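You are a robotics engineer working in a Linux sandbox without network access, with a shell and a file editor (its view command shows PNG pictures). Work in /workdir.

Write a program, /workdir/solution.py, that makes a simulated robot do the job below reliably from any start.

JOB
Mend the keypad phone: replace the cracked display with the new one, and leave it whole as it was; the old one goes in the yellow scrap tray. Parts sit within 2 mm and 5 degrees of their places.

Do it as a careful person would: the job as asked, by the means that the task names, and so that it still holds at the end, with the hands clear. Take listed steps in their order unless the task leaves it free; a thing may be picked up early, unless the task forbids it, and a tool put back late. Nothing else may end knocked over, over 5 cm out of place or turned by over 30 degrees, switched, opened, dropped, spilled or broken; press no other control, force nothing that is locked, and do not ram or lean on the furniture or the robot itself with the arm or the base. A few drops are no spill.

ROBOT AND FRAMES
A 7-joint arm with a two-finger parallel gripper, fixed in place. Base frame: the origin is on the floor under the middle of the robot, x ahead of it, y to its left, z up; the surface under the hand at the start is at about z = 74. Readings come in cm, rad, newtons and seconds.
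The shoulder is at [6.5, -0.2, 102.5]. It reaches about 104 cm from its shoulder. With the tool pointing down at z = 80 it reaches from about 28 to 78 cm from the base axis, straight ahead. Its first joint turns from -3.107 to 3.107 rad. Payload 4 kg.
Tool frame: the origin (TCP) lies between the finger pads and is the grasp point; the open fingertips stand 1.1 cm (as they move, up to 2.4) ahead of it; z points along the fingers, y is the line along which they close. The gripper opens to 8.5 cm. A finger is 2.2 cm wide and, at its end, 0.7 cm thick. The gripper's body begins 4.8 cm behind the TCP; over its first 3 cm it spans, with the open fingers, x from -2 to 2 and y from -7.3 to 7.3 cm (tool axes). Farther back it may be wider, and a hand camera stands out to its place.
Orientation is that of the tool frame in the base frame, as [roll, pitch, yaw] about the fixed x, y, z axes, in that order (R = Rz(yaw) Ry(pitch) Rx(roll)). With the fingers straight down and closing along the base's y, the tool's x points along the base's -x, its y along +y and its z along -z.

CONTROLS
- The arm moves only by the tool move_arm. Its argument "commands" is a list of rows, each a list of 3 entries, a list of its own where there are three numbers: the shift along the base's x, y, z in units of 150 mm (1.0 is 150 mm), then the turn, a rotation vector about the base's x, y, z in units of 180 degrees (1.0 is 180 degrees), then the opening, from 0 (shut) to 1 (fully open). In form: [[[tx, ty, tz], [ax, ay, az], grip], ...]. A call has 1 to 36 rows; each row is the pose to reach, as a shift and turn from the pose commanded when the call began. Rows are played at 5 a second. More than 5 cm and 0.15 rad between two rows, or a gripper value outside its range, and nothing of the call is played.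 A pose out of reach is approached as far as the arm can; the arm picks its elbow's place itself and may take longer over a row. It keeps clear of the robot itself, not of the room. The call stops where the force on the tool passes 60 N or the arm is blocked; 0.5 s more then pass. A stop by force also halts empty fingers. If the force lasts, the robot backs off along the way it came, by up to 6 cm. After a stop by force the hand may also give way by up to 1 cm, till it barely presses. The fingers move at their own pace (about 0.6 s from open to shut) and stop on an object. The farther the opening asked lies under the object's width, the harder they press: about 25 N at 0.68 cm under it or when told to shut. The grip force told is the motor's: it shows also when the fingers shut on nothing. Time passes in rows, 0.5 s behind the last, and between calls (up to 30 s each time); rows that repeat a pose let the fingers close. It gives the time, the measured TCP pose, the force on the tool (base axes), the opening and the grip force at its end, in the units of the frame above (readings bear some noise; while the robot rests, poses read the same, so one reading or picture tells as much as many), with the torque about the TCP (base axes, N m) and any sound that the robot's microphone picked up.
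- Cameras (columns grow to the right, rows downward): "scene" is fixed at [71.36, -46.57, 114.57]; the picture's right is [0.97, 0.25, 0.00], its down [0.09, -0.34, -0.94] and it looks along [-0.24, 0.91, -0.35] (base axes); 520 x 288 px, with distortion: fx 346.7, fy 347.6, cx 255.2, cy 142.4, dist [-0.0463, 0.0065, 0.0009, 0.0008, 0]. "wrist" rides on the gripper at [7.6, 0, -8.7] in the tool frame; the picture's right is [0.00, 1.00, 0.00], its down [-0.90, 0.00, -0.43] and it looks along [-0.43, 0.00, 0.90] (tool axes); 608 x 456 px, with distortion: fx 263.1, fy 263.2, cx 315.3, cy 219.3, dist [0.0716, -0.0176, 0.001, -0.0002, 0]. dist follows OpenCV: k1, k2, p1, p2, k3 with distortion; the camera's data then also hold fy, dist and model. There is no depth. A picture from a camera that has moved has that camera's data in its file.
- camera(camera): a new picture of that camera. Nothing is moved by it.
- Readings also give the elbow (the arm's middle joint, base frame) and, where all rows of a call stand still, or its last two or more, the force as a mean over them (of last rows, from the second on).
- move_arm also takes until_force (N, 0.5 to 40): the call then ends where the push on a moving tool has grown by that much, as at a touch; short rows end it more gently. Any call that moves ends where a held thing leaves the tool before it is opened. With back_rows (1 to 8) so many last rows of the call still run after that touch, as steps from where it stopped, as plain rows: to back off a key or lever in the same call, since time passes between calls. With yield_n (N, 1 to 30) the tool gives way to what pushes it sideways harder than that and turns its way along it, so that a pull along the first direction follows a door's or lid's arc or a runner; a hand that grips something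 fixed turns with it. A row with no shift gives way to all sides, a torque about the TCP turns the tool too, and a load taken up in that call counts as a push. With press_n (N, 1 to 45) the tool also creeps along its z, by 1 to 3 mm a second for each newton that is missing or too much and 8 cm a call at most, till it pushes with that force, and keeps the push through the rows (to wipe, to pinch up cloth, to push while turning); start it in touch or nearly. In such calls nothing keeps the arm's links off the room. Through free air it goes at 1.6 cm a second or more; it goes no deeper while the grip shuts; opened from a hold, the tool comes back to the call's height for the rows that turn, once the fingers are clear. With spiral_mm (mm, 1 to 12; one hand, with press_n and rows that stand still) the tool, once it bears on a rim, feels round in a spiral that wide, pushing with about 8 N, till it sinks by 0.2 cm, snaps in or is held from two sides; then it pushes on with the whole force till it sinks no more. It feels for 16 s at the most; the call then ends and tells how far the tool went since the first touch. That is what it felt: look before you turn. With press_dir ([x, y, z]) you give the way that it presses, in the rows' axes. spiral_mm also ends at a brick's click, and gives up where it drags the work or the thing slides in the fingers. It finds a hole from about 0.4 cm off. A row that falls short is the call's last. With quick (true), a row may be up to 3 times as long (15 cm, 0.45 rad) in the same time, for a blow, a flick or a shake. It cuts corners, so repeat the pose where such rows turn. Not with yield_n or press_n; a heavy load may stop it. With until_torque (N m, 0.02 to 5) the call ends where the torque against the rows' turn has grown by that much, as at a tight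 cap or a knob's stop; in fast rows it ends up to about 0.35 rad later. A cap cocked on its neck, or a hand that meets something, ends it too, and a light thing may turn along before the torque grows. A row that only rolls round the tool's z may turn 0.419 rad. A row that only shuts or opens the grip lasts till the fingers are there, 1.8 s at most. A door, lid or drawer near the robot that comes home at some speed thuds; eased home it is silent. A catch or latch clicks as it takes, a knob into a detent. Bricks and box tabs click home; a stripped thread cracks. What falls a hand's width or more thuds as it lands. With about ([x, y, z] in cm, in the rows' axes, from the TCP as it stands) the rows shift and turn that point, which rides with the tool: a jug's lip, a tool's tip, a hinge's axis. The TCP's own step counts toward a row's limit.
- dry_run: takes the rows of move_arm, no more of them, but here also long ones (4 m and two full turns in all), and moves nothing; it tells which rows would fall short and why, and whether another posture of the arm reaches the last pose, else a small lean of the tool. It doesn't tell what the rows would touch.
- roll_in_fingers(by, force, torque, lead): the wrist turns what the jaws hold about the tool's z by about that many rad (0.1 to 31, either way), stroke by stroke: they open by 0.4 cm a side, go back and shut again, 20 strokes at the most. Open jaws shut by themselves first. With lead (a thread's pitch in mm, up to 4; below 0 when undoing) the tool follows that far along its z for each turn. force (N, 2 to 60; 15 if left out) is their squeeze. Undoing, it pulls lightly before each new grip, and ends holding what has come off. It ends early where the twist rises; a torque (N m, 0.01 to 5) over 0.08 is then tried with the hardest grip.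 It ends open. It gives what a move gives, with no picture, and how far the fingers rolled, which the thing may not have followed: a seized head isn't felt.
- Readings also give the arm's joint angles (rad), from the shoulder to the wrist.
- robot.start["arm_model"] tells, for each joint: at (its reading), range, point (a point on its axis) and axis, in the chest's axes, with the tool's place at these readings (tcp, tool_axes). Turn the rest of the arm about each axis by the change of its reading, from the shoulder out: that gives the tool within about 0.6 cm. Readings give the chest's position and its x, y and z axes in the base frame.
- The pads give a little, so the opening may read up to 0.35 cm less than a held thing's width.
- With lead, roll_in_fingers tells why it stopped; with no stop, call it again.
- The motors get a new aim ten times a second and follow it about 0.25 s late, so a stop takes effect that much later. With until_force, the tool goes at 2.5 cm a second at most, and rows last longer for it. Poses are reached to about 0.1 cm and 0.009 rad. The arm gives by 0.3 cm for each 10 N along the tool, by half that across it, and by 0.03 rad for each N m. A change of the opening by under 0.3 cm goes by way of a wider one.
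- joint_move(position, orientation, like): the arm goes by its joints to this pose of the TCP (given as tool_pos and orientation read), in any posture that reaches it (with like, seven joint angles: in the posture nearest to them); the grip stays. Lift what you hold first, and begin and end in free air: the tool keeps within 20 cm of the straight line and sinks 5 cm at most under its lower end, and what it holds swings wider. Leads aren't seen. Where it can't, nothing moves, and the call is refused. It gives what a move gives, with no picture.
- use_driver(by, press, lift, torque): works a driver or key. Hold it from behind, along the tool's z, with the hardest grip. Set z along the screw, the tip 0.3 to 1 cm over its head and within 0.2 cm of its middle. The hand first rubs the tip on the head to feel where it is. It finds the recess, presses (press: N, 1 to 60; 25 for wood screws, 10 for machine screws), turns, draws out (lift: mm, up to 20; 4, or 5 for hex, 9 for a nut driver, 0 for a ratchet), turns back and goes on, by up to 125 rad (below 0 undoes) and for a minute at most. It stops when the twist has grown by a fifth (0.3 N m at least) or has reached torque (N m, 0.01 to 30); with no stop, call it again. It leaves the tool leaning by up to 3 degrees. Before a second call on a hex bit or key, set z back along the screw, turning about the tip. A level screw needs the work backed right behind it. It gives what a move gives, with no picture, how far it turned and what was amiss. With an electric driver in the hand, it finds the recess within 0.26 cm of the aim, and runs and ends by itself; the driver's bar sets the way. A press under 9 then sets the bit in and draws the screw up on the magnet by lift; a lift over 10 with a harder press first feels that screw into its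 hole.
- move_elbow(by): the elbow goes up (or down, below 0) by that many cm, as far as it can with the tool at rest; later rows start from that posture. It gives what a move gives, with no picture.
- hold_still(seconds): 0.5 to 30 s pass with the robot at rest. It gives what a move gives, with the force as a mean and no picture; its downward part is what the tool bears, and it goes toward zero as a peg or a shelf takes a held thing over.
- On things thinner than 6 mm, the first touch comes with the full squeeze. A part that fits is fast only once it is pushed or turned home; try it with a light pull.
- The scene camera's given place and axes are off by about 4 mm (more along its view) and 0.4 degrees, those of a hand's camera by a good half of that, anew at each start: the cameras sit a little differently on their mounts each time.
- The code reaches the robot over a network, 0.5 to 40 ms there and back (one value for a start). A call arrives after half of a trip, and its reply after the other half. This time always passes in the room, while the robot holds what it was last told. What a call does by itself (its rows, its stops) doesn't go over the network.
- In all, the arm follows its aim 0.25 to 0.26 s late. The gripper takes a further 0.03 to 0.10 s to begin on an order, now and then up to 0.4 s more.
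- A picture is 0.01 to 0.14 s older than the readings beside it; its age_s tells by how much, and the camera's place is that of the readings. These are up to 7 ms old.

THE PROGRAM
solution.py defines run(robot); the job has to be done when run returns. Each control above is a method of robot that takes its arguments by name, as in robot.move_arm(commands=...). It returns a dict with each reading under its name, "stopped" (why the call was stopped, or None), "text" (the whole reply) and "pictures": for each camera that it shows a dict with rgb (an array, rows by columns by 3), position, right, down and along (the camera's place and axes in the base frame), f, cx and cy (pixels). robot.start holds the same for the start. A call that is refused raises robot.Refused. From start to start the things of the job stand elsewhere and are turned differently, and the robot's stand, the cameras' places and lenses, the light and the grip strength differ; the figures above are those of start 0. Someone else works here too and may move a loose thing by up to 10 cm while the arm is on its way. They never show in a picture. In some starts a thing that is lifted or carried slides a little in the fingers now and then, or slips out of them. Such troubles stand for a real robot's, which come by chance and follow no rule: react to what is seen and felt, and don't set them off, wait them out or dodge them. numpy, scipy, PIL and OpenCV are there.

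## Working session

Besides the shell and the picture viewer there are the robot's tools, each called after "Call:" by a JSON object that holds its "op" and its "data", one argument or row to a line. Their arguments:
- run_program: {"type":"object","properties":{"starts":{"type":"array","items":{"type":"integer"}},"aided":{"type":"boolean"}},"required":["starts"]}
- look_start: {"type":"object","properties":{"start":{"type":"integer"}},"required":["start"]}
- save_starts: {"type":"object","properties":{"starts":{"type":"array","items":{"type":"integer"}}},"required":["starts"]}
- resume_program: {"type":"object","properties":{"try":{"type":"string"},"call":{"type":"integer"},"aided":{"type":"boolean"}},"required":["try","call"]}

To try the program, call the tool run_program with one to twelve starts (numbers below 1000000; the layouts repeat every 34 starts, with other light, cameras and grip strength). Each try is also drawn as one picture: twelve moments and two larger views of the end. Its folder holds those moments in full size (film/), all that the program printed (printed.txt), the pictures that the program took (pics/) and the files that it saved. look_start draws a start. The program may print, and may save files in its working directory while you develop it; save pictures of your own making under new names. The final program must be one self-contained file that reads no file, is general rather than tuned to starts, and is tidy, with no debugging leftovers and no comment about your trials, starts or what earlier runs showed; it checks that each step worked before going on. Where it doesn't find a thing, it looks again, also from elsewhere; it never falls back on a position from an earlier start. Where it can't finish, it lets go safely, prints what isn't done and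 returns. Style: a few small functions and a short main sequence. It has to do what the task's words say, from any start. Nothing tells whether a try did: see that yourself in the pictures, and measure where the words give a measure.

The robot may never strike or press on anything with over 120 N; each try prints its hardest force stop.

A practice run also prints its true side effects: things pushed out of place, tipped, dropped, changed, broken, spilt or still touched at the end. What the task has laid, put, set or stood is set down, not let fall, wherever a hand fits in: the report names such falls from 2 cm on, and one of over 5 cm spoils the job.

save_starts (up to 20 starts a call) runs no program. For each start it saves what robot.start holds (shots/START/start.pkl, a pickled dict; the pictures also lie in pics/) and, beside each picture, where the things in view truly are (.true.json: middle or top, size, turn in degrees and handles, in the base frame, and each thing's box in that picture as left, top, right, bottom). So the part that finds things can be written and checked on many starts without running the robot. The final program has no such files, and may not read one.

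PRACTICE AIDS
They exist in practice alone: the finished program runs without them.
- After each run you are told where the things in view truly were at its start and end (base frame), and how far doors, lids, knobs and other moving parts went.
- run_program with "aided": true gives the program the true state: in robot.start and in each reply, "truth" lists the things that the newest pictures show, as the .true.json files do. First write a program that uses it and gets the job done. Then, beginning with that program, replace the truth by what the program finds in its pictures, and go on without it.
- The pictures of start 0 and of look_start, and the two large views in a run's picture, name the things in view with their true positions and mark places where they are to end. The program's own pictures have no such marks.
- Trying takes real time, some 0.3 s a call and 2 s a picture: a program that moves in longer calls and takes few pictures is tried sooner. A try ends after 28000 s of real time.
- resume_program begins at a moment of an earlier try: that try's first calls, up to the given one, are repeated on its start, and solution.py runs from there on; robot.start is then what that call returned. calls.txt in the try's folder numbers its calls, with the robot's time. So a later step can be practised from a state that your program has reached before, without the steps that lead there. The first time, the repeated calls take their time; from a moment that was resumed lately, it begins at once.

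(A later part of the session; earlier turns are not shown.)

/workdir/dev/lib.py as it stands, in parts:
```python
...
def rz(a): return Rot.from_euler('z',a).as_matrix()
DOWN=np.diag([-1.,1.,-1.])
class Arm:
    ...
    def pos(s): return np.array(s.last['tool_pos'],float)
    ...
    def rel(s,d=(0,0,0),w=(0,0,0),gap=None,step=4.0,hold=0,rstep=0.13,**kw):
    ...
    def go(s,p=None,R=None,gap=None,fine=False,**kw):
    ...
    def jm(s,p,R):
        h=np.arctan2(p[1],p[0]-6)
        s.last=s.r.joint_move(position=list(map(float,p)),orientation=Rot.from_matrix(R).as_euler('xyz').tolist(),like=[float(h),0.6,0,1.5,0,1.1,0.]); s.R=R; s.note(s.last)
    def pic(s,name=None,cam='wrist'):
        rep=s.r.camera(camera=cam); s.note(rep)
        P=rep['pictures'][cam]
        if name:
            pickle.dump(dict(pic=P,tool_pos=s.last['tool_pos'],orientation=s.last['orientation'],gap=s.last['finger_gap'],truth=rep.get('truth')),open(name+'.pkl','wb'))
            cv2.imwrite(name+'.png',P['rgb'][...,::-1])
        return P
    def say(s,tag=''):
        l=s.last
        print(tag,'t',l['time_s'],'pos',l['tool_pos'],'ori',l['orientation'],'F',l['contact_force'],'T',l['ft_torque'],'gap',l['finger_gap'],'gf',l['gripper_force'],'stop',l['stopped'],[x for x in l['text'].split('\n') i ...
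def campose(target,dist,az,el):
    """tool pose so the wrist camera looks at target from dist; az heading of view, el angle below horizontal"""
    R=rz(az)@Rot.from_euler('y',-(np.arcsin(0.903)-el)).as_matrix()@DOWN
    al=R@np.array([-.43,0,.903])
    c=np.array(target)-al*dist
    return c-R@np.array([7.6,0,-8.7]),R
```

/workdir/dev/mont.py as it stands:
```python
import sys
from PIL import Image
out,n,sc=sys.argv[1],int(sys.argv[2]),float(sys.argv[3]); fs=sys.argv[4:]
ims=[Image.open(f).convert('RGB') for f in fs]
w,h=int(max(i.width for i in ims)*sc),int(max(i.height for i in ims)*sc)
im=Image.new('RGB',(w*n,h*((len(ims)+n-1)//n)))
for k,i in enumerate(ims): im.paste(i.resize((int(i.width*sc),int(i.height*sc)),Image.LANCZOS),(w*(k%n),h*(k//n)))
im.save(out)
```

View /workdir/pics/a.png

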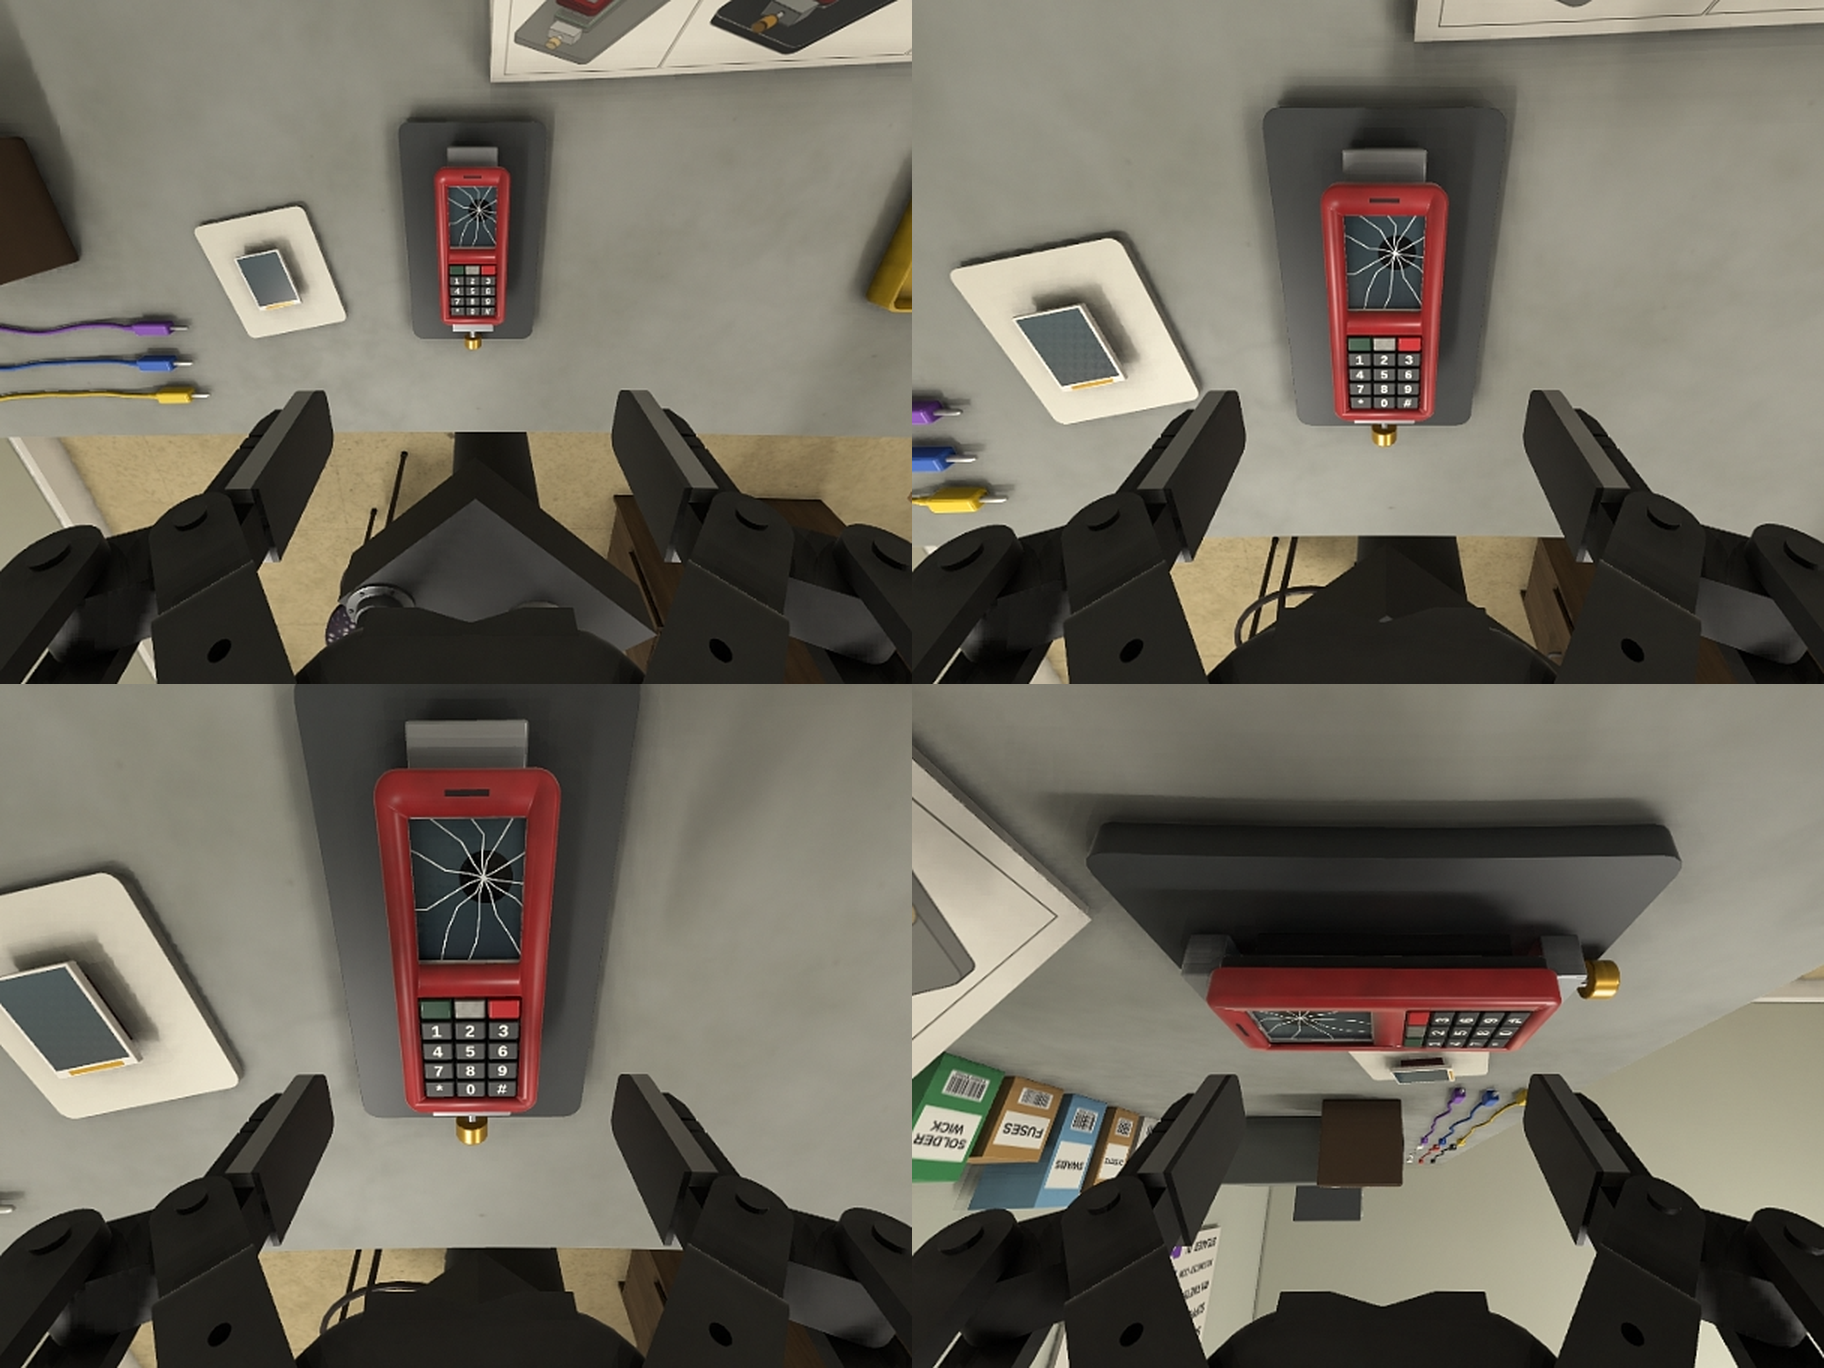

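```bash
cd /workdir; python3 - <<'E'
s=open('/workdir/dev/lib.py').read()
a=s.index('    def say('); b=s.index('def campose')
s=s[:a]+'''    def say(s,tag=''):
        l=s.last
        ex=[x[:110] for x in l['text'].split('\\n') if not x.startswith(('time_s','tool_pos','orient','contact_f','ft_t','finger_g','gripper_f','joint a','elbow','chest','joints allow','truth'))]
        print(tag,'t',l['time_s'],l['tool_pos'],l['orientation'],'F',l['contact_force'],'T',l['ft_torque'],'gap',l['finger_gap'],'gf',l['gripper_force'],ex)
    def tr(s,*names):
        for n in names:
            t=s.truth.get(n); print('   TRUTH',n,t and (t['centre'],t['yaw'],t['tilt'],t['foot_top_z']))
def tip(g): return float(np.interp(g,[0,2,3.65,4.22,5.05,6,7.04,8.52],[2.38,2.43,2.30,2.23,2.09,1.90,1.64,1.09]))
'''+s[b:]
open('/workdir/dev/lib.py','w').write(s)
E
cat > dev/e3.py <<'E'
def run(robot):
    a=Arm(robot)
    T=a.truth
    ph=np.array([36.77,42.43,0]); F=rz(np.radians(-45))
    R=rz(np.radians(-135))@DOWN
    a.jm(ph+[0,0,90],R); a.pic()
    def take(name,y,w,z,tag,sq=0):
        a.go(ph+F@[0,y,z+tip(w)+1.5],R,gap=w+1.0)
        a.go(ph+F@[0,y,z+tip(w)],R,step=0.5); a.say(tag+' down'); a.pic(tag+'_open')
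        a.rel(gap=sq,hold=4); a.say(tag+' grip'); a.pic(tag+'_grip'); a.tr(name)
        for k in range(8):
            a.rel([0,0,0.15],hold=2); a.say('  lift')
        a.pic(tag+'_lift'); a.tr(name,'clamped keypad phone','phone keypad')
        a.rel([0,0,3],step=1); a.pic(tag+'_up')
    def put(name,x,y,z,w,tag):
        a.go(ph+F@[x,y,a.pos[2]],R); a.go(ph+F@[x,y,z+tip(w)+0.6],R); a.pic(tag+'_over')
        a.rel([0,0,-1.2],step=0.1,until_force=3); a.say(tag+' touch')
        a.rel(gap=w+1,hold=3); a.say(tag+' open'); a.pic(tag+'_put'); a.tr(name)
        a.go(ph+F@[x,y,84],R); a.pic(tag+'_left')
    take('red front shell',0,5.0,77.42,'sh')
    put('red front shell',11,0,74.1,5.0,'sh')
    a.go(ph+F@[0,-1,83],R,gap=8.5); a.pic('ret0')
    take('display retainer',2.4,4.2,77.72,'rt')
    put('display retainer',18,0,74.1,4.2,'rt')
    a.go(ph+F@[0,-1,83],R,gap=8.5); a.pic('old0')
    take('cracked display',2.4,3.6,77.72,'od')
    put('cracked display',39,0,74.4,3.6,'od')
    a.go(ph+F@[0,-1,83],R,gap=8.5); a.pic('bare0')
    a.go(ph+F@[0,-1,80],R,gap=8.5); a.pic('bare1')
    a.go(ph+F@[0,2.4,80],R,gap=8.5); a.pic('bare2')
E
cat dev/lib.py dev/e3.py > solution.py
```

```text
(no output)
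```

Call:
{"op": "run_program", "data": {
  "starts": [7],
  "aided": true
}}

```text
start 7: the program ran to its end; ended at 82 s after 84 calls; force stops 0; side effects: none; picture: runs/006_start7/film.png
truly, at the start (base frame, cm): new display middle [22.9, 51.9, 75.5], turned -33.0 degrees; phone keypad middle [34.8, 40.5, 78.1], turned -45.0 degrees; display retainer middle [38.5, 44.1, 77.9], turned -45.0 degrees; red front shell middle [36.8, 42.4, 77.9], turned -45.0 degrees; cracked display middle [38.5, 44.1, 78.0], turned -45.0 degrees; scrap top [64.3, 14.9, 74.4], turned -45.0 degrees; yellow scrap tray middle [64.3, 14.9, 75.2], turned -45.0 degrees; clamped keypad phone middle [36.7, 42.4, 76.0], turned -45.0 degrees; repair leaflet middle [67.0, 41.6, 87.3], turned -44.0 degrees
truly, at the end (base frame, cm): new display middle [22.9, 51.9, 75.5], turned -33.0 degrees; phone keypad middle [34.8, 40.5, 78.1], turned -45.0 degrees; display retainer middle [49.6, 29.5, 74.3], turned -45.0 degrees; red front shell middle [44.5, 34.7, 74.6], turned -45.0 degrees; cracked display middle [64.4, 14.9, 74.6], turned -45.0 degrees; scrap top [64.3, 14.9, 74.4], turned -45.0 degrees; clamped keypad phone middle [36.7, 42.4, 76.0], turned -45.0 degrees; display rest middle [22.9, 51.9, 74.6], turned -33.0 degrees; repair leaflet middle [67.0, 41.6, 87.3], turned -44.0 degrees; purple test plug middle [11.9, 56.4, 74.5], turned 45.0 degrees; test speaker middle [13.4, 69.3, 78.5], turned -45.0 degrees; stock carton of wick middle [48.7, 79.3, 78.2], turned -47.0 degrees; yellow scrap tray middle [64.3, 14.9, 75.2], turned -45.0 degrees; stock carton of fuses middle [44.0, 83.9, 77.3], turned -41.0 degrees; stock carton of swabs middle [39.4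, 88.6, 79.2], turned -44.0 degrees
was asked; the commanded pose now lies on the r']
rt open t 51.0 [49.65, 29.58, 76.33] [-3.141, 0.004, 0.778] F [-0.2, 0.9, 1.0] T [-0.01, 0.02, 0.01] gap 5.17 gf 0.0 ['mean force: [-0.11, 0.01, 0.08]']
   TRUTH display retainer ([49.6, 29.5, 74.3], -45.0, 0, [74.0, 74.7])
od down t 57.7 [38.58, 44.18, 79.96] [-3.14, 0.001, 0.785] F [-0.6, -0.5, -0.3] T [-0.02, 0.01, -0.01] gap 4.65 gf 0.1 []
od grip t 59.5 [38.56, 44.19, 79.97] [3.14, -0.002, 0.787] F [-2.3, 0.6, 0.3] T [-0.01, 0.02, -0.05] gap 3.6 gf 26.8 ['mean force: [-1.23, 0.25, 0.4]']
   TRUTH cracked display ([38.5, 44.1, 78.0], -45.0, 0, [77.9, 78.2])
  lift t 60.6 [38.67, 44.17, 80.17] [3.138, -0.004, 0.787] F [-1.1, 0.1, 0.8] T [-0.01, 0.03, -0.01] gap 3.6 gf 27.0 ['mean force: [-0.12, -0.09, -0.01]']
  lift t 61.7 [38.67, 44.19, 80.27] [3.138, -0.004, 0.787] F [-0.3, -0.7, 0.4] T [-0.01, -0.03, -0.01] gap 3.6 gf 25.9 ['mean force: [-0.27, -0.21, 0.04]']
  lift t 62.9 [38.69, 44.21, 80.37] [3.138, -0.004, 0.787] F [-0.3, 0.6, 0.2] T [-0.03, 0.01, 0.02] gap 3.6 gf 26.7 ['mean force: [0.13, 0.22, 0.11]']
  lift t 64.0 [38.67, 44.18, 80.57] [3.138, -0.004, 0.787] F [-0.4, 0.5, -0.3] T [0.0, -0.02, 0.0] gap 3.6 gf 27.1 ['mean force: [-0.17, -0.12, -0.27]']
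  lift t 65.1 [38.68, 44.18, 80.66] [3.138, -0.004, 0.787] F [0.7, 0.1, 0.4] T [0.0, -0.02, -0.04] gap 3.6 gf 26.7 ['mean force: [-0.09, -0.2, -0.48]']
  lift t 66.2 [38.65, 44.18, 80.91] [3.138, -0.004, 0.787] F [-0.4, 0.6, -0.1] T [0.0, -0.01, 0.0] gap 3.6 gf 26.9 ['mean force: [0.05, 0.24, 0.09]']
  lift t 67.3 [38.66, 44.18, 81.02] [3.138, -0.004, 0.787] F [-0.7, -1.0, 0.6] T [0.03, 0.0, 0.03] gap 3.6 gf 26.5 ['mean force: [-0.07, -0.12, -0.2]']
  lift t 68.4 [38.65, 44.18, 81.1] [3.138, -0.004, 0.787] F [-0.4, 0.6, 0.4] T [0.03, 0.01, 0.01] gap 3.6 gf 26.8 ['mean force: [0.18, 0.38, -0.15]']
   TRUTH cracked display ([38.6, 44.1, 79.2], -45.0, 0, [79.0, 79.3])
   TRUTH clamped keypad phone ([36.7, 42.4, 76.0], -45.0, 0, [74.0, 78.0])
   TRUTH phone keypad ([34.8, 40.5, 78.1], -45.0, 0, [77.6, 78.5])
od touch t 75.7 [64.44, 15.02, 76.71] [3.138, 0.004, 0.78] F [0.2, -0.5, 1.2] T [0.0, -0.01, 0.03] gap 3.6 gf 26.7 ['stopped in row 11: the force on the tool changed by as much as was asked; the commanded pose now lies on the r']
od open t 77.2 [64.43, 15.01, 76.71] [3.138, 0.004, 0.78] F [0.4, -0.1, -0.4] T [0.0, -0.01, 0.01] gap 4.62 gf 0.0 ['mean force: [-0.06, 0.12, 0.11]']
   TRUTH cracked display ([64.4, 14.9, 74.6], -45.0, 0, [74.4, 74.7])
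```

```bash
cd /workdir/runs/006_start7; sed -e 's/ T \[[^]]*\]//' -e 's/ F \[[^]]*\]//' printed.txt | cut -c1-170 | head -36; python3 ../../dev/mont.py ../../pics/a.png 3 1.1 sh_grip.png sh_up.png ret0.png rt_grip.png rt_up.png old0.png od_grip.png od_up.png bare1.png
```

```text
sh down t 10.6 [36.72, 42.35, 79.45] [3.137, 0.0, 0.789] gap 6.0 gf 0.1 []
sh grip t 12.3 [36.68, 42.35, 79.45] [-3.135, 0.0, 0.789] gap 5.05 gf 26.3 ['mean force: [-1.71, 0.1, 0.26]']
   TRUTH red front shell ([36.8, 42.4, 77.9], -45.0, 0, [77.3, 78.4])
  lift t 13.5 [36.68, 42.35, 79.45] [-3.135, 0.0, 0.789] gap 5.05 gf 26.5 ['mean force: [-2.23, 0.5, -1.71]']
  lift t 14.6 [36.77, 42.31, 79.73] [-3.138, -0.005, 0.789] gap 5.05 gf 27.2 ['mean force: [-1.31, 0.16, -0.41]', 'heard: pop']
  lift t 15.7 [36.77, 42.34, 79.84] [-3.138, -0.005, 0.789] gap 5.05 gf 26.7 ['mean force: [0.06, -0.06, 0.29]']
  lift t 16.9 [36.77, 42.33, 80.04] [-3.138, -0.005, 0.789] gap 5.05 gf 27.0 ['mean force: [0.05, -0.12, -0.04]']
  lift t 18.0 [36.75, 42.33, 80.12] [-3.138, -0.005, 0.789] gap 5.05 gf 26.2 ['mean force: [-0.27, 0.16, -0.11]']
  lift t 19.1 [36.75, 42.3, 80.33] [-3.138, -0.005, 0.789] gap 5.05 gf 26.8 ['mean force: [0.06, 0.03, -0.07]']
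  lift t 20.2 [36.75, 42.33, 80.42] [-3.138, -0.005, 0.789] gap 5.05 gf 27.0 ['mean force: [0.0, 0.02, -0.11]']
  lift t 21.3 [36.88, 42.32, 80.52] [-3.138, -0.005, 0.789] gap 5.05 gf 26.7 ['mean force: [0.4, -0.16, 0.05]']
   TRUTH red front shell ([36.9, 42.4, 78.9], -45.0, 0, [78.3, 79.5])
   TRUTH clamped keypad phone ([36.7, 42.4, 76.0], -45.0, 0, [74.0, 78.0])
   TRUTH phone keypad ([34.8, 40.5, 78.1], -45.0, 0, [77.6, 78.5])
sh touch t 26.9 [44.4, 34.64, 76.18] [3.141, 0.0, 0.782] gap 5.05 gf 26.7 ['stopped in row 9: the force on the tool changed by as much as was asked; the commanded pose no
sh open t 28.4 [44.4, 34.64, 76.18] [3.14, 0.0, 0.791] gap 6.06 gf 0.0 ['mean force: [-0.19, 0.06, 0.16]']
   TRUTH red front shell ([44.5, 34.7, 74.6], -45.0, 0, [74.0, 75.1])
rt down t 32.5 [38.49, 44.21, 79.92] [3.138, 0.004, 0.78] gap 5.21 gf 0.1 []
rt grip t 34.3 [38.48, 44.2, 79.93] [3.138, 0.003, 0.787] gap 4.17 gf 27.0 ['mean force: [-0.01, 0.08, 0.03]', 'heard: pop']
   TRUTH display retainer ([38.4, 44.2, 77.9], -45.0, 0, [77.6, 78.3])
  lift t 35.4 [38.46, 44.21, 80.04] [3.138, 0.003, 0.787] gap 4.17 gf 26.5 ['mean force: [-0.27, -0.16, 0.08]']
  lift t 36.5 [38.47, 44.27, 80.3] [3.136, 0.003, 0.787] gap 4.17 gf 26.7 ['mean force: [0.16, -0.56, 0.07]']
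  lift t 37.6 [38.45, 44.28, 80.44] [3.138, 0.003, 0.787] gap 4.17 gf 27.0 ['mean force: [-0.01, 0.28, 0.31]']
  lift t 38.8 [38.43, 44.23, 80.56] [3.138, 0.003, 0.787] gap 4.17 gf 26.6 ['mean force: [0.6, -0.12, 0.48]']
  lift t 39.9 [38.43, 44.28, 80.65] [3.138, 0.003, 0.787] gap 4.17 gf 26.7 ['mean force: [-0.2, -0.09, -0.01]']
  lift t 41.0 [38.52, 44.21, 80.89] [3.138, 0.002, 0.787] gap 4.17 gf 26.3 ['mean force: [0.07, -0.49, 0.16]']
  lift t 42.1 [38.52, 44.24, 80.98] [3.138, 0.003, 0.787] gap 4.17 gf 26.6 ['mean force: [0.4, -0.23, -0.01]']
  lift t 43.2 [38.5, 44.23, 81.07] [3.138, 0.003, 0.787] gap 4.17 gf 26.6 ['mean force: [0.41, -0.07, -0.26]']
   TRUTH display retainer ([38.5, 44.2, 79.1], -45.0, 0, [78.8, 79.4])
   TRUTH clamped keypad phone ([36.7, 42.4, 76.0], -45.0, 0, [74.0, 78.0])
   TRUTH phone keypad ([34.8, 40.5, 78.1], -45.0, 0, [77.6, 78.5])
rt touch t 49.5 [49.65, 29.58, 76.32] [-3.141, 0.004, 0.778] gap 4.17 gf 26.4 ['stopped in row 11: the force on the tool changed by as much as was asked; the commanded po
rt open t 51.0 [49.65, 29.58, 76.33] [-3.141, 0.004, 0.778] gap 5.17 gf 0.0 ['mean force: [-0.11, 0.01, 0.08]']
   TRUTH display retainer ([49.6, 29.5, 74.3], -45.0, 0, [74.0, 74.7])
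od down t 57.7 [38.58, 44.18, 79.96] [-3.14, 0.001, 0.785] gap 4.65 gf 0.1 []
od grip t 59.5 [38.56, 44.19, 79.97] [3.14, -0.002, 0.787] gap 3.6 gf 26.8 ['mean force: [-1.23, 0.25, 0.4]']
```

View /workdir/pics/a.png

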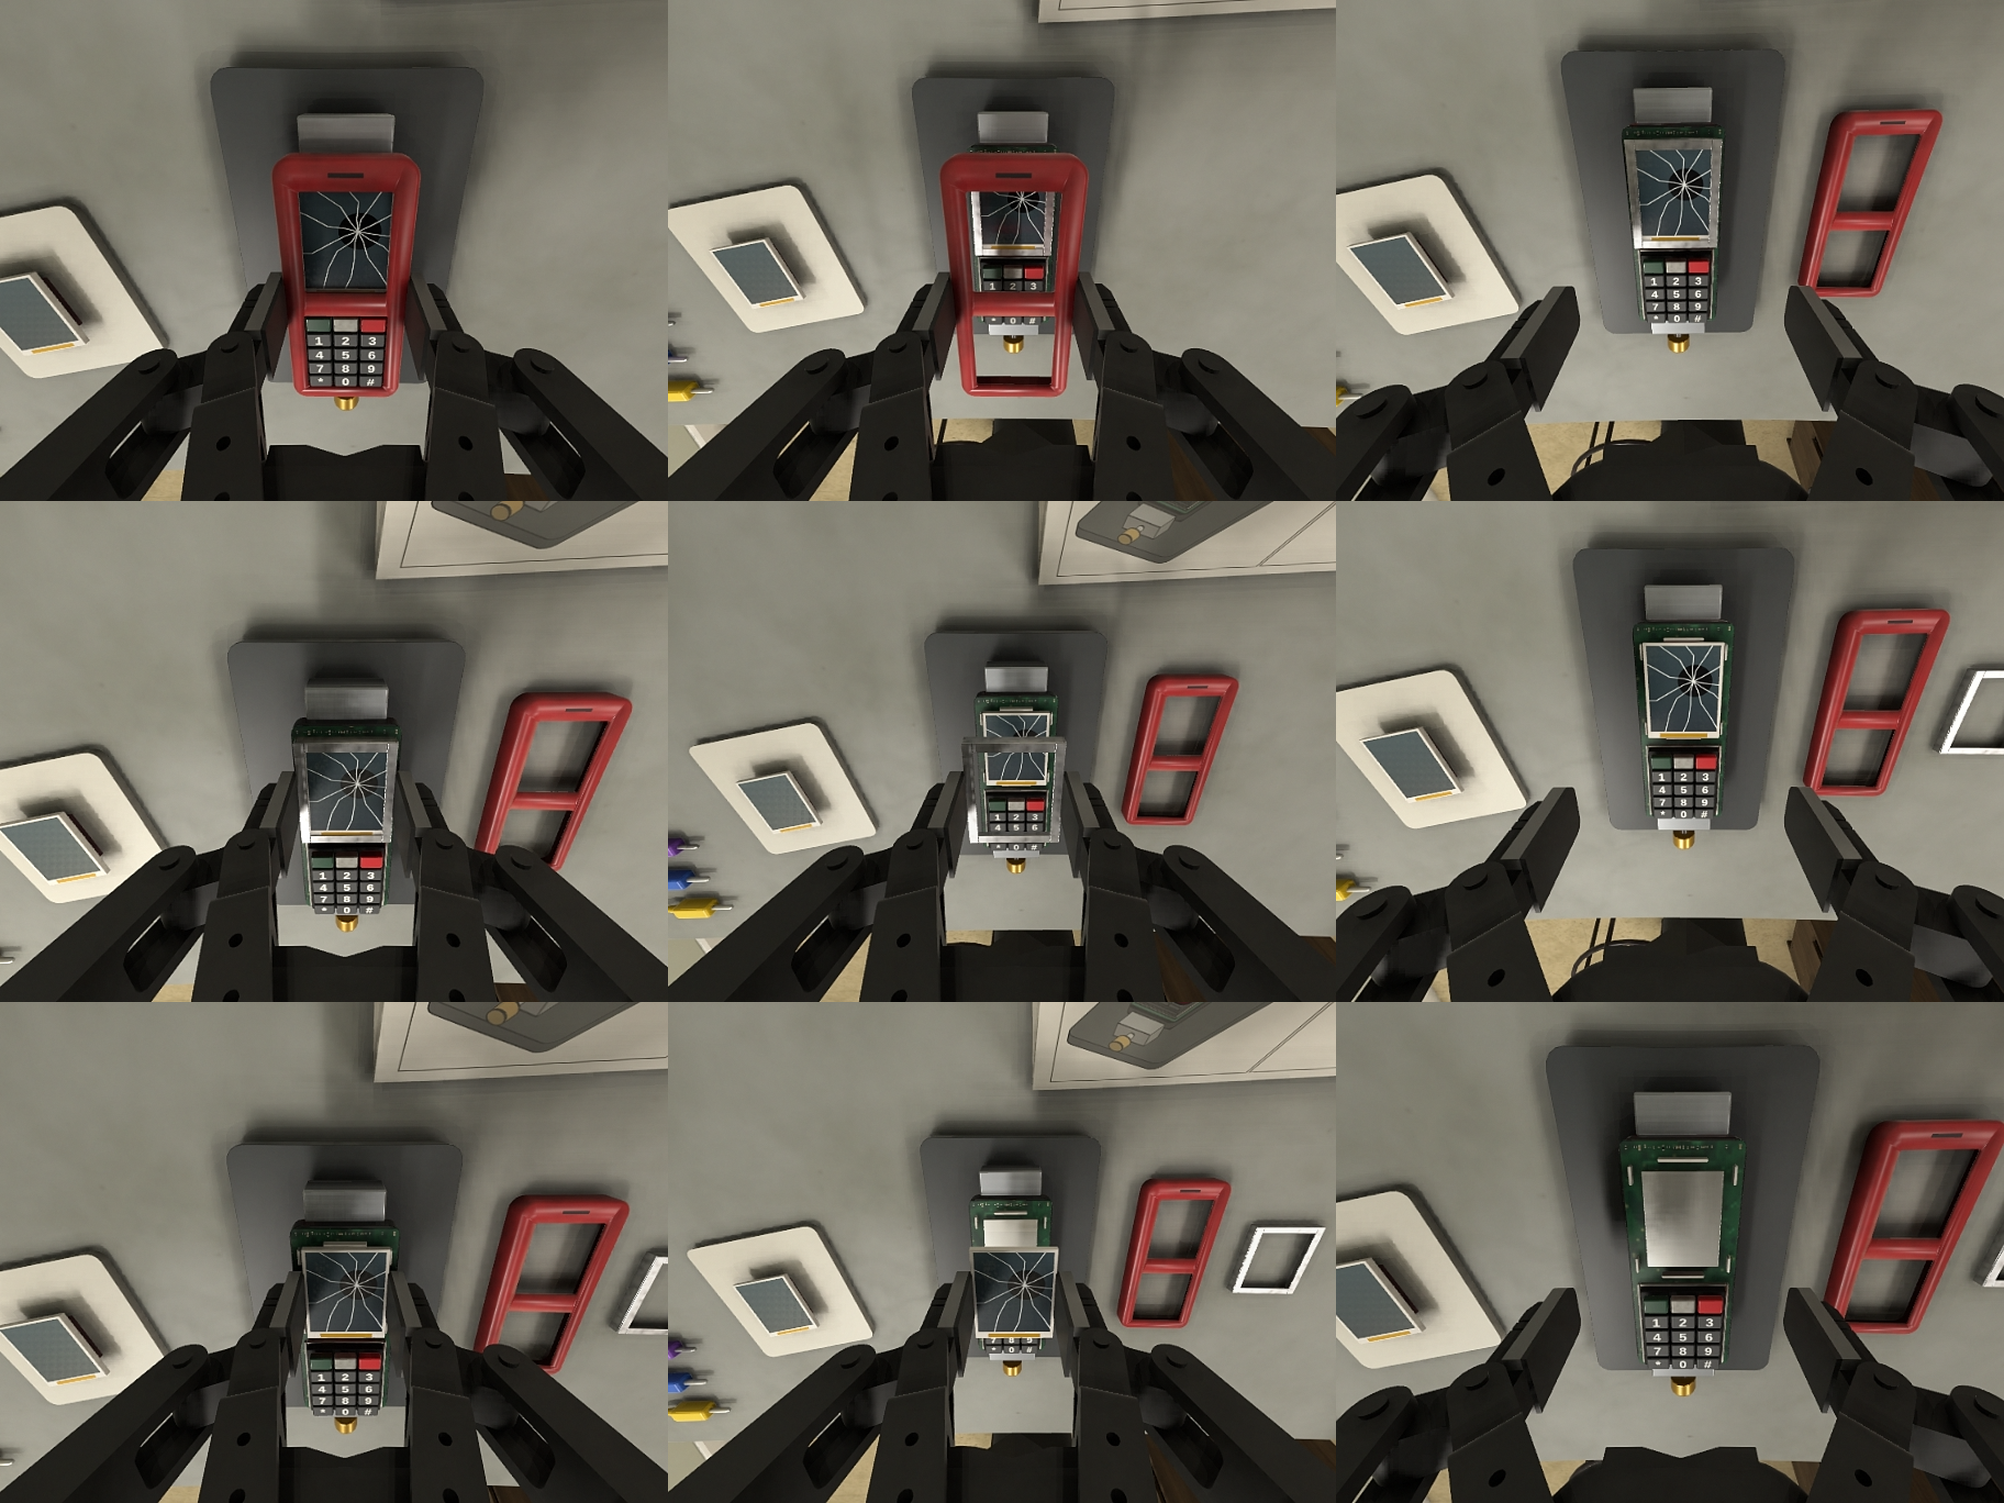

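```bash
cd /workdir; cat > dev/e4.py <<'E'
def run(robot):
    a=Arm(robot)
    T=a.truth
    ph=np.array([36.77,42.43,0]); F=rz(np.radians(-45))
    R=rz(np.radians(-135))@DOWN
    a.go(ph+[0,0,92],R); a.pic()
    def take(name,w,z,tag,sq=0):
        c=np.array(T[name]['centre']); Rr=rz(np.radians(T[name]['yaw']-90))@DOWN
        a.go([c[0],c[1],84],Rr,gap=w+1.0); a.pic(tag+'_above')
        c=np.array(T[name]['centre'])
        a.go([c[0],c[1],z+tip(w)+1.5],Rr,gap=w+1.0)
        a.go([c[0],c[1],z+tip(w)],Rr,step=0.5); a.say(tag+' down'); a.pic(tag+'_open')
        a.rel(gap=sq,hold=4); a.say(tag+' grip'); a.pic(tag+'_grip'); a.tr(name)
        a.go([c[0],c[1],84],Rr); a.pic(tag+'_up')
    def put(name,y,z,w,tag,f):
        a.go(ph+F@[0,y,84],R); a.go(ph+F@[0,y,z+tip(w)+1.2],R); a.pic(tag+'_over'); a.tr(name); a.say()
        for k in range(22):
            a.rel([0,0,-0.1],hold=2); a.say(tag+' step')
            m=a.last['mean force']
            if m[2]>f: break
        a.pic(tag+'_in'); a.tr(name)
        a.rel([0,0,0.02*m[2]]);
        a.rel(gap=w+1,hold=3); a.say(tag+' open'); a.pic(tag+'_put'); a.tr(name,'clamped keypad phone')
        a.go(ph+F@[0,y,84],R); a.pic(tag+'_left')
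    take('new display',3.6,75.2,'nd')
    put('new display',2.4,77.72,3.6,'nd',8)
    take('display retainer',4.2,74.12,'rt')
    put('display retainer',2.4,77.72,4.2,'rt',20)
    take('red front shell',5.0,74.12,'sh')
    put('red front shell',0,77.42,5.0,'sh',25)
E
cat dev/lib.py dev/e4.py > solution.py
```

```text
(no output)
```

Call:
{"op": "resume_program", "data": {
  "try": "006_start7",
  "call": 84,
  "aided": true
}}

```text
start 7: the program ran to its end; ended at 188 s after 118 calls; force stops 0; side effects: none; picture: runs/007_start7/film.png
truly, at the start (base frame, cm): new display middle [22.9, 51.9, 75.5], turned -33.0 degrees; phone keypad middle [34.8, 40.5, 78.1], turned -45.0 degrees; display retainer middle [38.5, 44.1, 77.9], turned -45.0 degrees; red front shell middle [36.8, 42.4, 77.9], turned -45.0 degrees; cracked display middle [38.5, 44.1, 78.0], turned -45.0 degrees; scrap top [64.3, 14.9, 74.4], turned -45.0 degrees; yellow scrap tray middle [64.3, 14.9, 75.2], turned -45.0 degrees; clamped keypad phone middle [36.7, 42.4, 76.0], turned -45.0 degrees; repair leaflet middle [67.0, 41.6, 87.3], turned -44.0 degrees
truly, at the end (base frame, cm): new display middle [38.4, 44.1, 78.0], turned -45.0 degrees; phone keypad middle [34.8, 40.5, 78.1], turned -45.0 degrees; display retainer middle [38.5, 44.2, 77.9], turned -45.0 degrees; red front shell middle [36.8, 42.4, 78.0], turned -45.0 degrees; cracked display middle [64.3, 14.9, 74.6], turned -45.0 degrees; scrap top [64.3, 14.9, 74.4], turned -45.0 degrees; clamped keypad phone middle [36.7, 42.4, 76.0], turned -45.0 degrees; display rest middle [22.9, 51.9, 74.6], turned -33.0 degrees; purple test plug middle [11.9, 56.4, 74.5], turned 45.0 degrees; repair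 leaflet middle [67.0, 41.6, 87.3], turned -44.0 degrees; blue test plug middle [9.0, 54.4, 74.6], turned 45.0 degrees; yellow test plug middle [6.8, 51.5, 74.6], turned 45.0 degrees; test speaker middle [13.4, 69.3, 78.5], turned -45.0 degrees; stock carton of wick middle [48.7, 79.3, 78.2], turned -47.0 degrees; yellow scrap tray middle [64.3, 14.9, 75.2], turned -45.0 degrees; stock carton of fuses middle [44.0, 83.9, 77.3], turned -41.0 degrees
1] gap 5.04 gf 27.0 ['mean force: [-1.64, -4.16, 5.37]']
sh step t 170.8 [36.76, 42.49, 80.21] [3.142, 0.003, 0.785] F [-2.3, -4.8, 7.6] T [-0.26, 0.13, 0.01] gap 5.04 gf 27.1 ['mean force: [-2.17, -4.89, 7.57]']
sh step t 171.9 [36.76, 42.48, 80.2] [3.142, 0.003, 0.787] F [-3.7, -5.8, 10.6] T [-0.15, 0.01, 0.0] gap 5.04 gf 26.3 ['mean force: [-2.93, -5.69, 9.25]']
sh step t 173.1 [36.76, 42.49, 80.2] [3.142, 0.003, 0.787] F [-2.7, -5.8, 10.2] T [-0.01, -0.06, -0.01] gap 5.04 gf 27.8 ['mean force: [-2.35, -5.31, 9.16]']
sh step t 174.2 [36.76, 42.48, 80.19] [3.142, 0.002, 0.787] F [-2.8, -6.0, 10.4] T [-0.05, -0.09, -0.02] gap 5.04 gf 27.1 ['mean force: [-2.88, -5.89, 11.28]']
sh step t 175.3 [36.76, 42.48, 80.19] [-3.14, 0.002, 0.787] F [-2.8, -6.5, 13.5] T [-0.21, 0.11, -0.05] gap 5.04 gf 26.5 ['mean force: [-3.09, -6.62, 13.25]']
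sh step t 176.4 [36.76, 42.47, 80.18] [-3.14, 0.0, 0.787] F [-3.3, -4.9, 13.2] T [-0.24, 0.07, -0.06] gap 5.04 gf 26.6 ['mean force: [-3.19, -5.42, 14.08]']
sh step t 177.5 [36.76, 42.47, 80.17] [3.142, 0.0, 0.787] F [-3.6, -7.6, 16.9] T [-0.15, 0.01, -0.03] gap 5.04 gf 26.7 ['mean force: [-3.82, -7.67, 16.44]']
sh step t 178.6 [36.76, 42.47, 80.17] [-3.14, -0.002, 0.787] F [-3.9, -6.6, 18.1] T [-0.16, 0.09, -0.05] gap 5.04 gf 27.1 ['mean force: [-4.16, -6.46, 17.85]']
sh step t 179.8 [36.77, 42.49, 80.14] [-3.14, -0.002, 0.787] F [-5.4, -7.5, 19.4] T [-0.13, 0.04, -0.02] gap 5.04 gf 26.8 ['mean force: [-4.53, -6.87, 19.13]']
sh step t 180.9 [36.79, 42.51, 80.01] [-3.14, -0.004, 0.787] F [-4.6, -7.3, 19.4] T [-0.13, 0.05, -0.04] gap 5.04 gf 26.7 ['mean force: [-4.27, -6.94, 19.41]']
sh step t 182.0 [36.8, 42.52, 79.98] [3.141, -0.004, 0.787] F [-3.0, -6.5, 19.1] T [-0.14, 0.04, -0.04] gap 5.04 gf 27.0 ['mean force: [-3.26, -6.96, 19.72]']
sh step t 183.1 [36.81, 42.53, 79.93] [3.141, -0.004, 0.787] F [-2.9, -7.3, 19.9] T [-0.15, 0.02, -0.01] gap 5.04 gf 26.7 ['mean force: [-3.48, -7.34, 19.8]']
sh step t 184.2 [36.82, 42.55, 79.83] [3.142, -0.005, 0.787] F [-3.3, -8.0, 21.2] T [-0.13, 0.01, 0.01] gap 5.04 gf 26.6 ['mean force: [-3.39, -7.62, 21.59]']
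   TRUTH red front shell ([36.8, 42.5, 77.9], -45.0, 1, [77.3, 78.6])
sh open t 186.9 [36.82, 42.55, 79.83] [3.141, -0.002, 0.787] F [0.0, 0.0, 0.2] T [-0.02, 0.03, 0.03] gap 6.04 gf 0.0 ['mean force: [-0.27, -0.21, -0.25]', 'heard: pop']
   TRUTH red front shell ([36.8, 42.4, 78.0], -45.0, 0, [77.4, 78.5])
   TRUTH clamped keypad phone ([36.7, 42.4, 76.0], -45.0, 0, [74.0, 78.0])
```

```bash
cd /workdir/runs/007_start7; sed -e 's/ F \[[^]]*\]//' -e 's/gf [0-9.]*//' -e 's/ step t [0-9.]*//' -e "s/'mean force://" printed.txt | cut -c1-170 | head -75; python3 ../../dev/mont.py ../../pics/a.png 3 1.1 nd_grip.png nd_over.png nd_put.png rt_grip.png rt_over.png rt_put.png sh_grip.png sh_over.png sh_put.png
```

```text
nd down t 86.2 [22.97, 51.76, 77.45] [-3.137, 0.003, 0.996] T [0.02, -0.01, 0.0] gap 4.59  []
nd grip t 87.9 [22.98, 51.75, 77.45] [-3.137, 0.002, 0.996] T [0.01, 0.04, 0.0] gap 3.57  [ [-0.06, -0.21, 0.09]']
   TRUTH new display ([23.0, 51.9, 75.5], -33.0, 1, [75.3, 75.7])
   TRUTH new display ([38.6, 44.3, 79.4], -45.0, 2, [79.2, 79.6])
 t 91.3 [38.51, 44.27, 81.37] [3.142, 0.004, 0.785] T [-0.01, -0.03, -0.07] gap 3.57  []
nd [38.5, 44.25, 81.23] [3.142, 0.004, 0.785] T [0.0, 0.0, 0.0] gap 3.57  [ [-0.07, -0.09, -0.2]']
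nd [38.5, 44.25, 81.13] [3.142, 0.004, 0.785] T [0.01, -0.01, -0.01] gap 3.57  [ [0.2, 0.38, -0.25]']
nd [38.49, 44.23, 81.0] [3.142, 0.004, 0.785] T [0.02, -0.03, -0.04] gap 3.57  [ [-0.05, 0.42, 0.04]']
nd [38.48, 44.22, 80.92] [3.142, 0.004, 0.785] T [0.02, -0.02, -0.02] gap 3.57  [ [0.1, 0.21, 0.05]']
nd [38.59, 44.22, 80.82] [3.142, 0.004, 0.785] T [0.0, -0.02, 0.04] gap 3.57  [ [0.06, 0.07, -0.27]']
nd [38.59, 44.22, 80.84] [3.142, 0.004, 0.785] T [0.01, 0.01, -0.01] gap 3.57  [ [-0.19, 0.02, -0.03]']
nd [38.58, 44.21, 80.6] [3.142, 0.004, 0.785] T [0.01, 0.02, -0.04] gap 3.57  [ [-0.37, 0.14, 0.21]']
nd [38.59, 44.22, 80.62] [3.142, 0.004, 0.785] T [0.01, -0.01, -0.03] gap 3.57  [ [-0.21, 0.18, -0.2]']
nd [38.6, 44.23, 80.51] [3.142, 0.004, 0.785] T [0.03, -0.05, 0.04] gap 3.57  [ [0.07, 0.1, 0.18]']
nd [38.7, 44.21, 80.31] [3.142, 0.004, 0.785] T [-0.03, -0.02, 0.02] gap 3.57  [ [0.02, -0.2, -0.06]']
nd [38.69, 44.22, 80.2] [3.142, 0.004, 0.785] T [0.03, 0.02, 0.0] gap 3.57  [ [0.13, 0.13, -0.1]']
nd [38.71, 44.22, 80.15] [3.142, 0.002, 0.785] T [0.02, 0.0, 0.02] gap 3.57  [ [-0.03, 0.05, 0.56]']
nd [38.59, 44.25, 80.14] [-3.14, 0.0, 0.785] T [0.07, -0.05, 0.0] gap 3.57  [ [-0.03, -0.09, 1.93]']
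nd [38.59, 44.27, 80.14] [-3.14, 0.0, 0.785] T [0.08, -0.07, 0.0] gap 3.57  [ [-0.43, -0.29, 4.26]']
nd [38.6, 44.27, 80.13] [-3.138, -0.004, 0.785] T [0.08, -0.04, 0.02] gap 3.57  [ [-0.44, 0.11, 5.37]']
nd [38.6, 44.27, 80.12] [-3.138, -0.005, 0.785] T [0.15, -0.03, 0.0] gap 3.57  [ [-0.5, -0.23, 6.61]']
nd [38.61, 44.28, 80.12] [-3.138, -0.005, 0.785] T [0.16, -0.08, -0.01] gap 3.57  [ [-0.8, -0.49, 6.93]']
nd [38.62, 44.29, 80.11] [-3.138, -0.007, 0.785] T [0.14, -0.08, 0.01] gap 3.57  [ [-0.79, -0.99, 8.73]']
   TRUTH new display ([38.7, 44.4, 78.1], -45.0, 1, [77.9, 78.4])
nd open t 114.1 [38.61, 44.29, 80.13] [-3.138, -0.007, 0.785] T [0.02, -0.02, -0.05] gap 4.59  [ [0.06, 0.02, 0.14]']
   TRUTH new display ([38.7, 44.4, 78.1], -45.0, 2, [77.8, 78.3])
   TRUTH clamped keypad phone ([36.7, 42.4, 76.0], -45.0, 0, [74.0, 78.0])
rt down t 118.5 [49.51, 29.69, 76.35] [3.138, 0.002, 0.778] T [-0.01, 0.01, -0.02] gap 5.21  []
rt grip t 120.2 [49.55, 29.68, 76.38] [3.138, 0.0, 0.778] T [0.01, -0.03, 0.03] gap 4.16  [ [0.06, 0.06, 0.25]']
   TRUTH display retainer ([49.5, 29.6, 74.4], -46.0, 0, [74.0, 74.7])
   TRUTH display retainer ([38.3, 44.0, 79.2], -45.0, 0, [78.8, 79.5])
 t 123.6 [38.4, 44.09, 81.2] [3.138, -0.003, 0.787] T [-0.01, -0.04, 0.0] gap 4.16  []
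rt [38.41, 44.03, 81.16] [3.138, -0.003, 0.787] T [0.03, 0.0, -0.02] gap 4.16  [ [-0.13, 0.09, -0.24]']
rt [38.42, 44.14, 80.94] [3.138, -0.003, 0.787] T [-0.02, -0.01, 0.02] gap 4.16  [ [-0.2, -0.17, -0.13]']
rt [38.43, 44.22, 80.82] [3.138, -0.003, 0.787] T [0.02, 0.0, 0.01] gap 4.16  [ [0.39, -0.04, -0.18]']
rt [38.54, 44.21, 80.72] [3.138, -0.003, 0.787] T [0.01, -0.01, 0.0] gap 4.16  [ [-0.29, -0.32, -0.05]']
rt [38.53, 44.23, 80.66] [3.138, -0.003, 0.787] T [0.01, -0.03, -0.02] gap 4.16  [ [0.16, 0.11, 0.47]']
rt [38.54, 44.23, 80.64] [3.138, -0.005, 0.787] T [0.02, -0.07, -0.03] gap 4.16  [ [0.31, 0.23, 1.94]']
rt [38.49, 44.27, 80.55] [3.138, -0.005, 0.787] T [0.01, -0.06, -0.03] gap 4.16  [ [0.08, 0.0, 2.12]']
rt [38.48, 44.2, 80.4] [3.138, -0.002, 0.787] T [-0.02, 0.0, -0.02] gap 4.16  [ [-0.35, -0.29, 1.52]']
rt [38.48, 44.24, 80.22] [3.136, -0.002, 0.787] T [0.0, -0.11, -0.04] gap 4.16  [ [-0.36, -2.13, 1.83]']
rt [38.48, 44.23, 80.2] [3.136, 0.0, 0.787] T [-0.1, 0.03, 0.02] gap 4.16  [ [-0.56, -2.15, 1.9]']
rt [38.47, 44.23, 80.19] [3.136, 0.002, 0.787] T [-0.11, 0.06, 0.04] gap 4.16  [ [-0.6, -3.0, 2.49]']
rt [38.48, 44.23, 80.18] [3.136, 0.002, 0.787] T [-0.13, 0.12, 0.05] gap 4.16  [ [-0.65, -3.44, 4.24]']
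rt [38.48, 44.24, 80.17] [3.136, 0.004, 0.787] T [-0.19, 0.11, -0.01] gap 4.16  [ [-0.95, -3.69, 5.43]']
rt [38.48, 44.23, 80.17] [3.138, 0.002, 0.787] T [-0.2, 0.18, 0.03] gap 4.16  [ [-1.1, -2.51, 7.31]']
rt [38.49, 44.22, 80.13] [3.138, 0.002, 0.787] T [-0.22, 0.16, 0.0] gap 4.16  [ [-1.31, -3.17, 8.31]']
rt [38.49, 44.27, 80.0] [3.138, 0.002, 0.787] T [-0.19, 0.21, -0.02] gap 4.16  [ [-1.34, -2.82, 8.81]']
rt [38.49, 44.27, 79.96] [3.138, 0.002, 0.787] T [-0.2, 0.17, 0.0] gap 4.16  [ [-1.33, -3.01, 8.09]']
rt [38.52, 44.28, 79.86] [3.138, 0.0, 0.787] T [-0.23, 0.2, -0.02] gap 4.16  [ [-0.23, -3.45, 9.1]']
rt [38.51, 44.23, 79.83] [3.138, 0.0, 0.787] T [-0.1, 0.19, 0.0] gap 4.16  [ [-1.79, -4.4, 9.9]', 'heard: snap']
rt [38.51, 44.23, 79.82] [3.138, 0.002, 0.787] T [-0.19, 0.15, -0.04] gap 4.16  [ [-2.73, -5.78, 10.96]']
rt [38.5, 44.23, 79.82] [3.136, 0.0, 0.787] T [-0.14, 0.15, 0.01] gap 4.16  [ [-1.32, -6.17, 12.6]']
rt [38.5, 44.23, 79.82] [3.134, 0.0, 0.785] T [-0.27, 0.14, 0.02] gap 4.16  [ [-1.99, -6.97, 15.97]']
   TRUTH display retainer ([38.5, 44.2, 78.0], -45.0, 1, [77.6, 78.3])
rt open t 150.9 [38.51, 44.29, 79.78] [3.134, 0.0, 0.785] T [0.01, 0.01, 0.0] gap 5.2  [ [-0.02, -0.11, 0.21]']
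   TRUTH display retainer ([38.5, 44.2, 77.9], -45.0, 0, [77.6, 78.3])
   TRUTH clamped keypad phone ([36.7, 42.4, 76.0], -45.0, 0, [74.0, 78.0])
sh down t 155.1 [44.41, 34.66, 76.26] [3.138, -0.002, 0.778] T [-0.03, -0.01, -0.02] gap 6.0  []
sh grip t 156.8 [44.4, 34.65, 76.27] [3.138, -0.002, 0.778] T [0.0, -0.01, -0.04] gap 5.04  [ [0.1, -0.1, -0.01]']
   TRUTH red front shell ([44.5, 34.7, 74.6], -45.0, 0, [74.0, 75.1])
   TRUTH red front shell ([36.7, 42.4, 78.6], -45.0, 1, [77.9, 79.2])
 t 159.6 [36.64, 42.37, 80.81] [-3.138, 0.0, 0.787] T [0.01, -0.04, 0.01] gap 5.04  []
sh [36.74, 42.44, 80.67] [-3.14, 0.002, 0.787] T [-0.01, -0.01, -0.01] gap 5.04  [ [-0.31, -0.06, 0.22]']
sh [36.75, 42.45, 80.55] [-3.14, 0.002, 0.787] T [-0.01, 0.0, 0.03] gap 5.04  [ [0.16, 0.08, -0.14]']
sh [36.75, 42.45, 80.56] [-3.14, 0.002, 0.787] T [-0.01, 0.0, 0.01] gap 5.04  [ [0.01, -0.13, -0.43]']
sh [36.74, 42.42, 80.44] [-3.14, 0.002, 0.787] T [-0.03, 0.01, -0.01] gap 5.04  [ [-0.52, -0.44, -0.8]']
sh [36.74, 42.46, 80.31] [-3.14, 0.003, 0.787] T [-0.02, -0.01, 0.0] gap 5.04  [ [-0.61, -1.91, -0.1]']
sh [36.76, 42.5, 80.25] [3.142, 0.003, 0.785] T [-0.07, 0.01, -0.03] gap 5.04  [ [-0.53, -2.43, 0.83]']
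sh [36.77, 42.51, 80.22] [3.142, 0.003, 0.785] T [-0.09, -0.02, -0.07] gap 5.04  [ [-0.94, -2.75, 1.52]']
sh [36.76, 42.49, 80.22] [3.142, 0.003, 0.785] T [-0.18, 0.06, -0.02] gap 5.04  [ [-1.33, -3.78, 3.86]', 'heard: snap']
sh [36.76, 42.49, 80.22] [3.142, 0.003, 0.785] T [-0.26, 0.16, -0.01] gap 5.04  [ [-1.64, -4.16, 5.37]']
sh [36.76, 42.49, 80.21] [3.142, 0.003, 0.785] T [-0.26, 0.13, 0.01] gap 5.04  [ [-2.17, -4.89, 7.57]']
sh [36.76, 42.48, 80.2] [3.142, 0.003, 0.787] T [-0.15, 0.01, 0.0] gap 5.04  [ [-2.93, -5.69, 9.25]']
sh [36.76, 42.49, 80.2] [3.142, 0.003, 0.787] T [-0.01, -0.06, -0.01] gap 5.04  [ [-2.35, -5.31, 9.16]']
```

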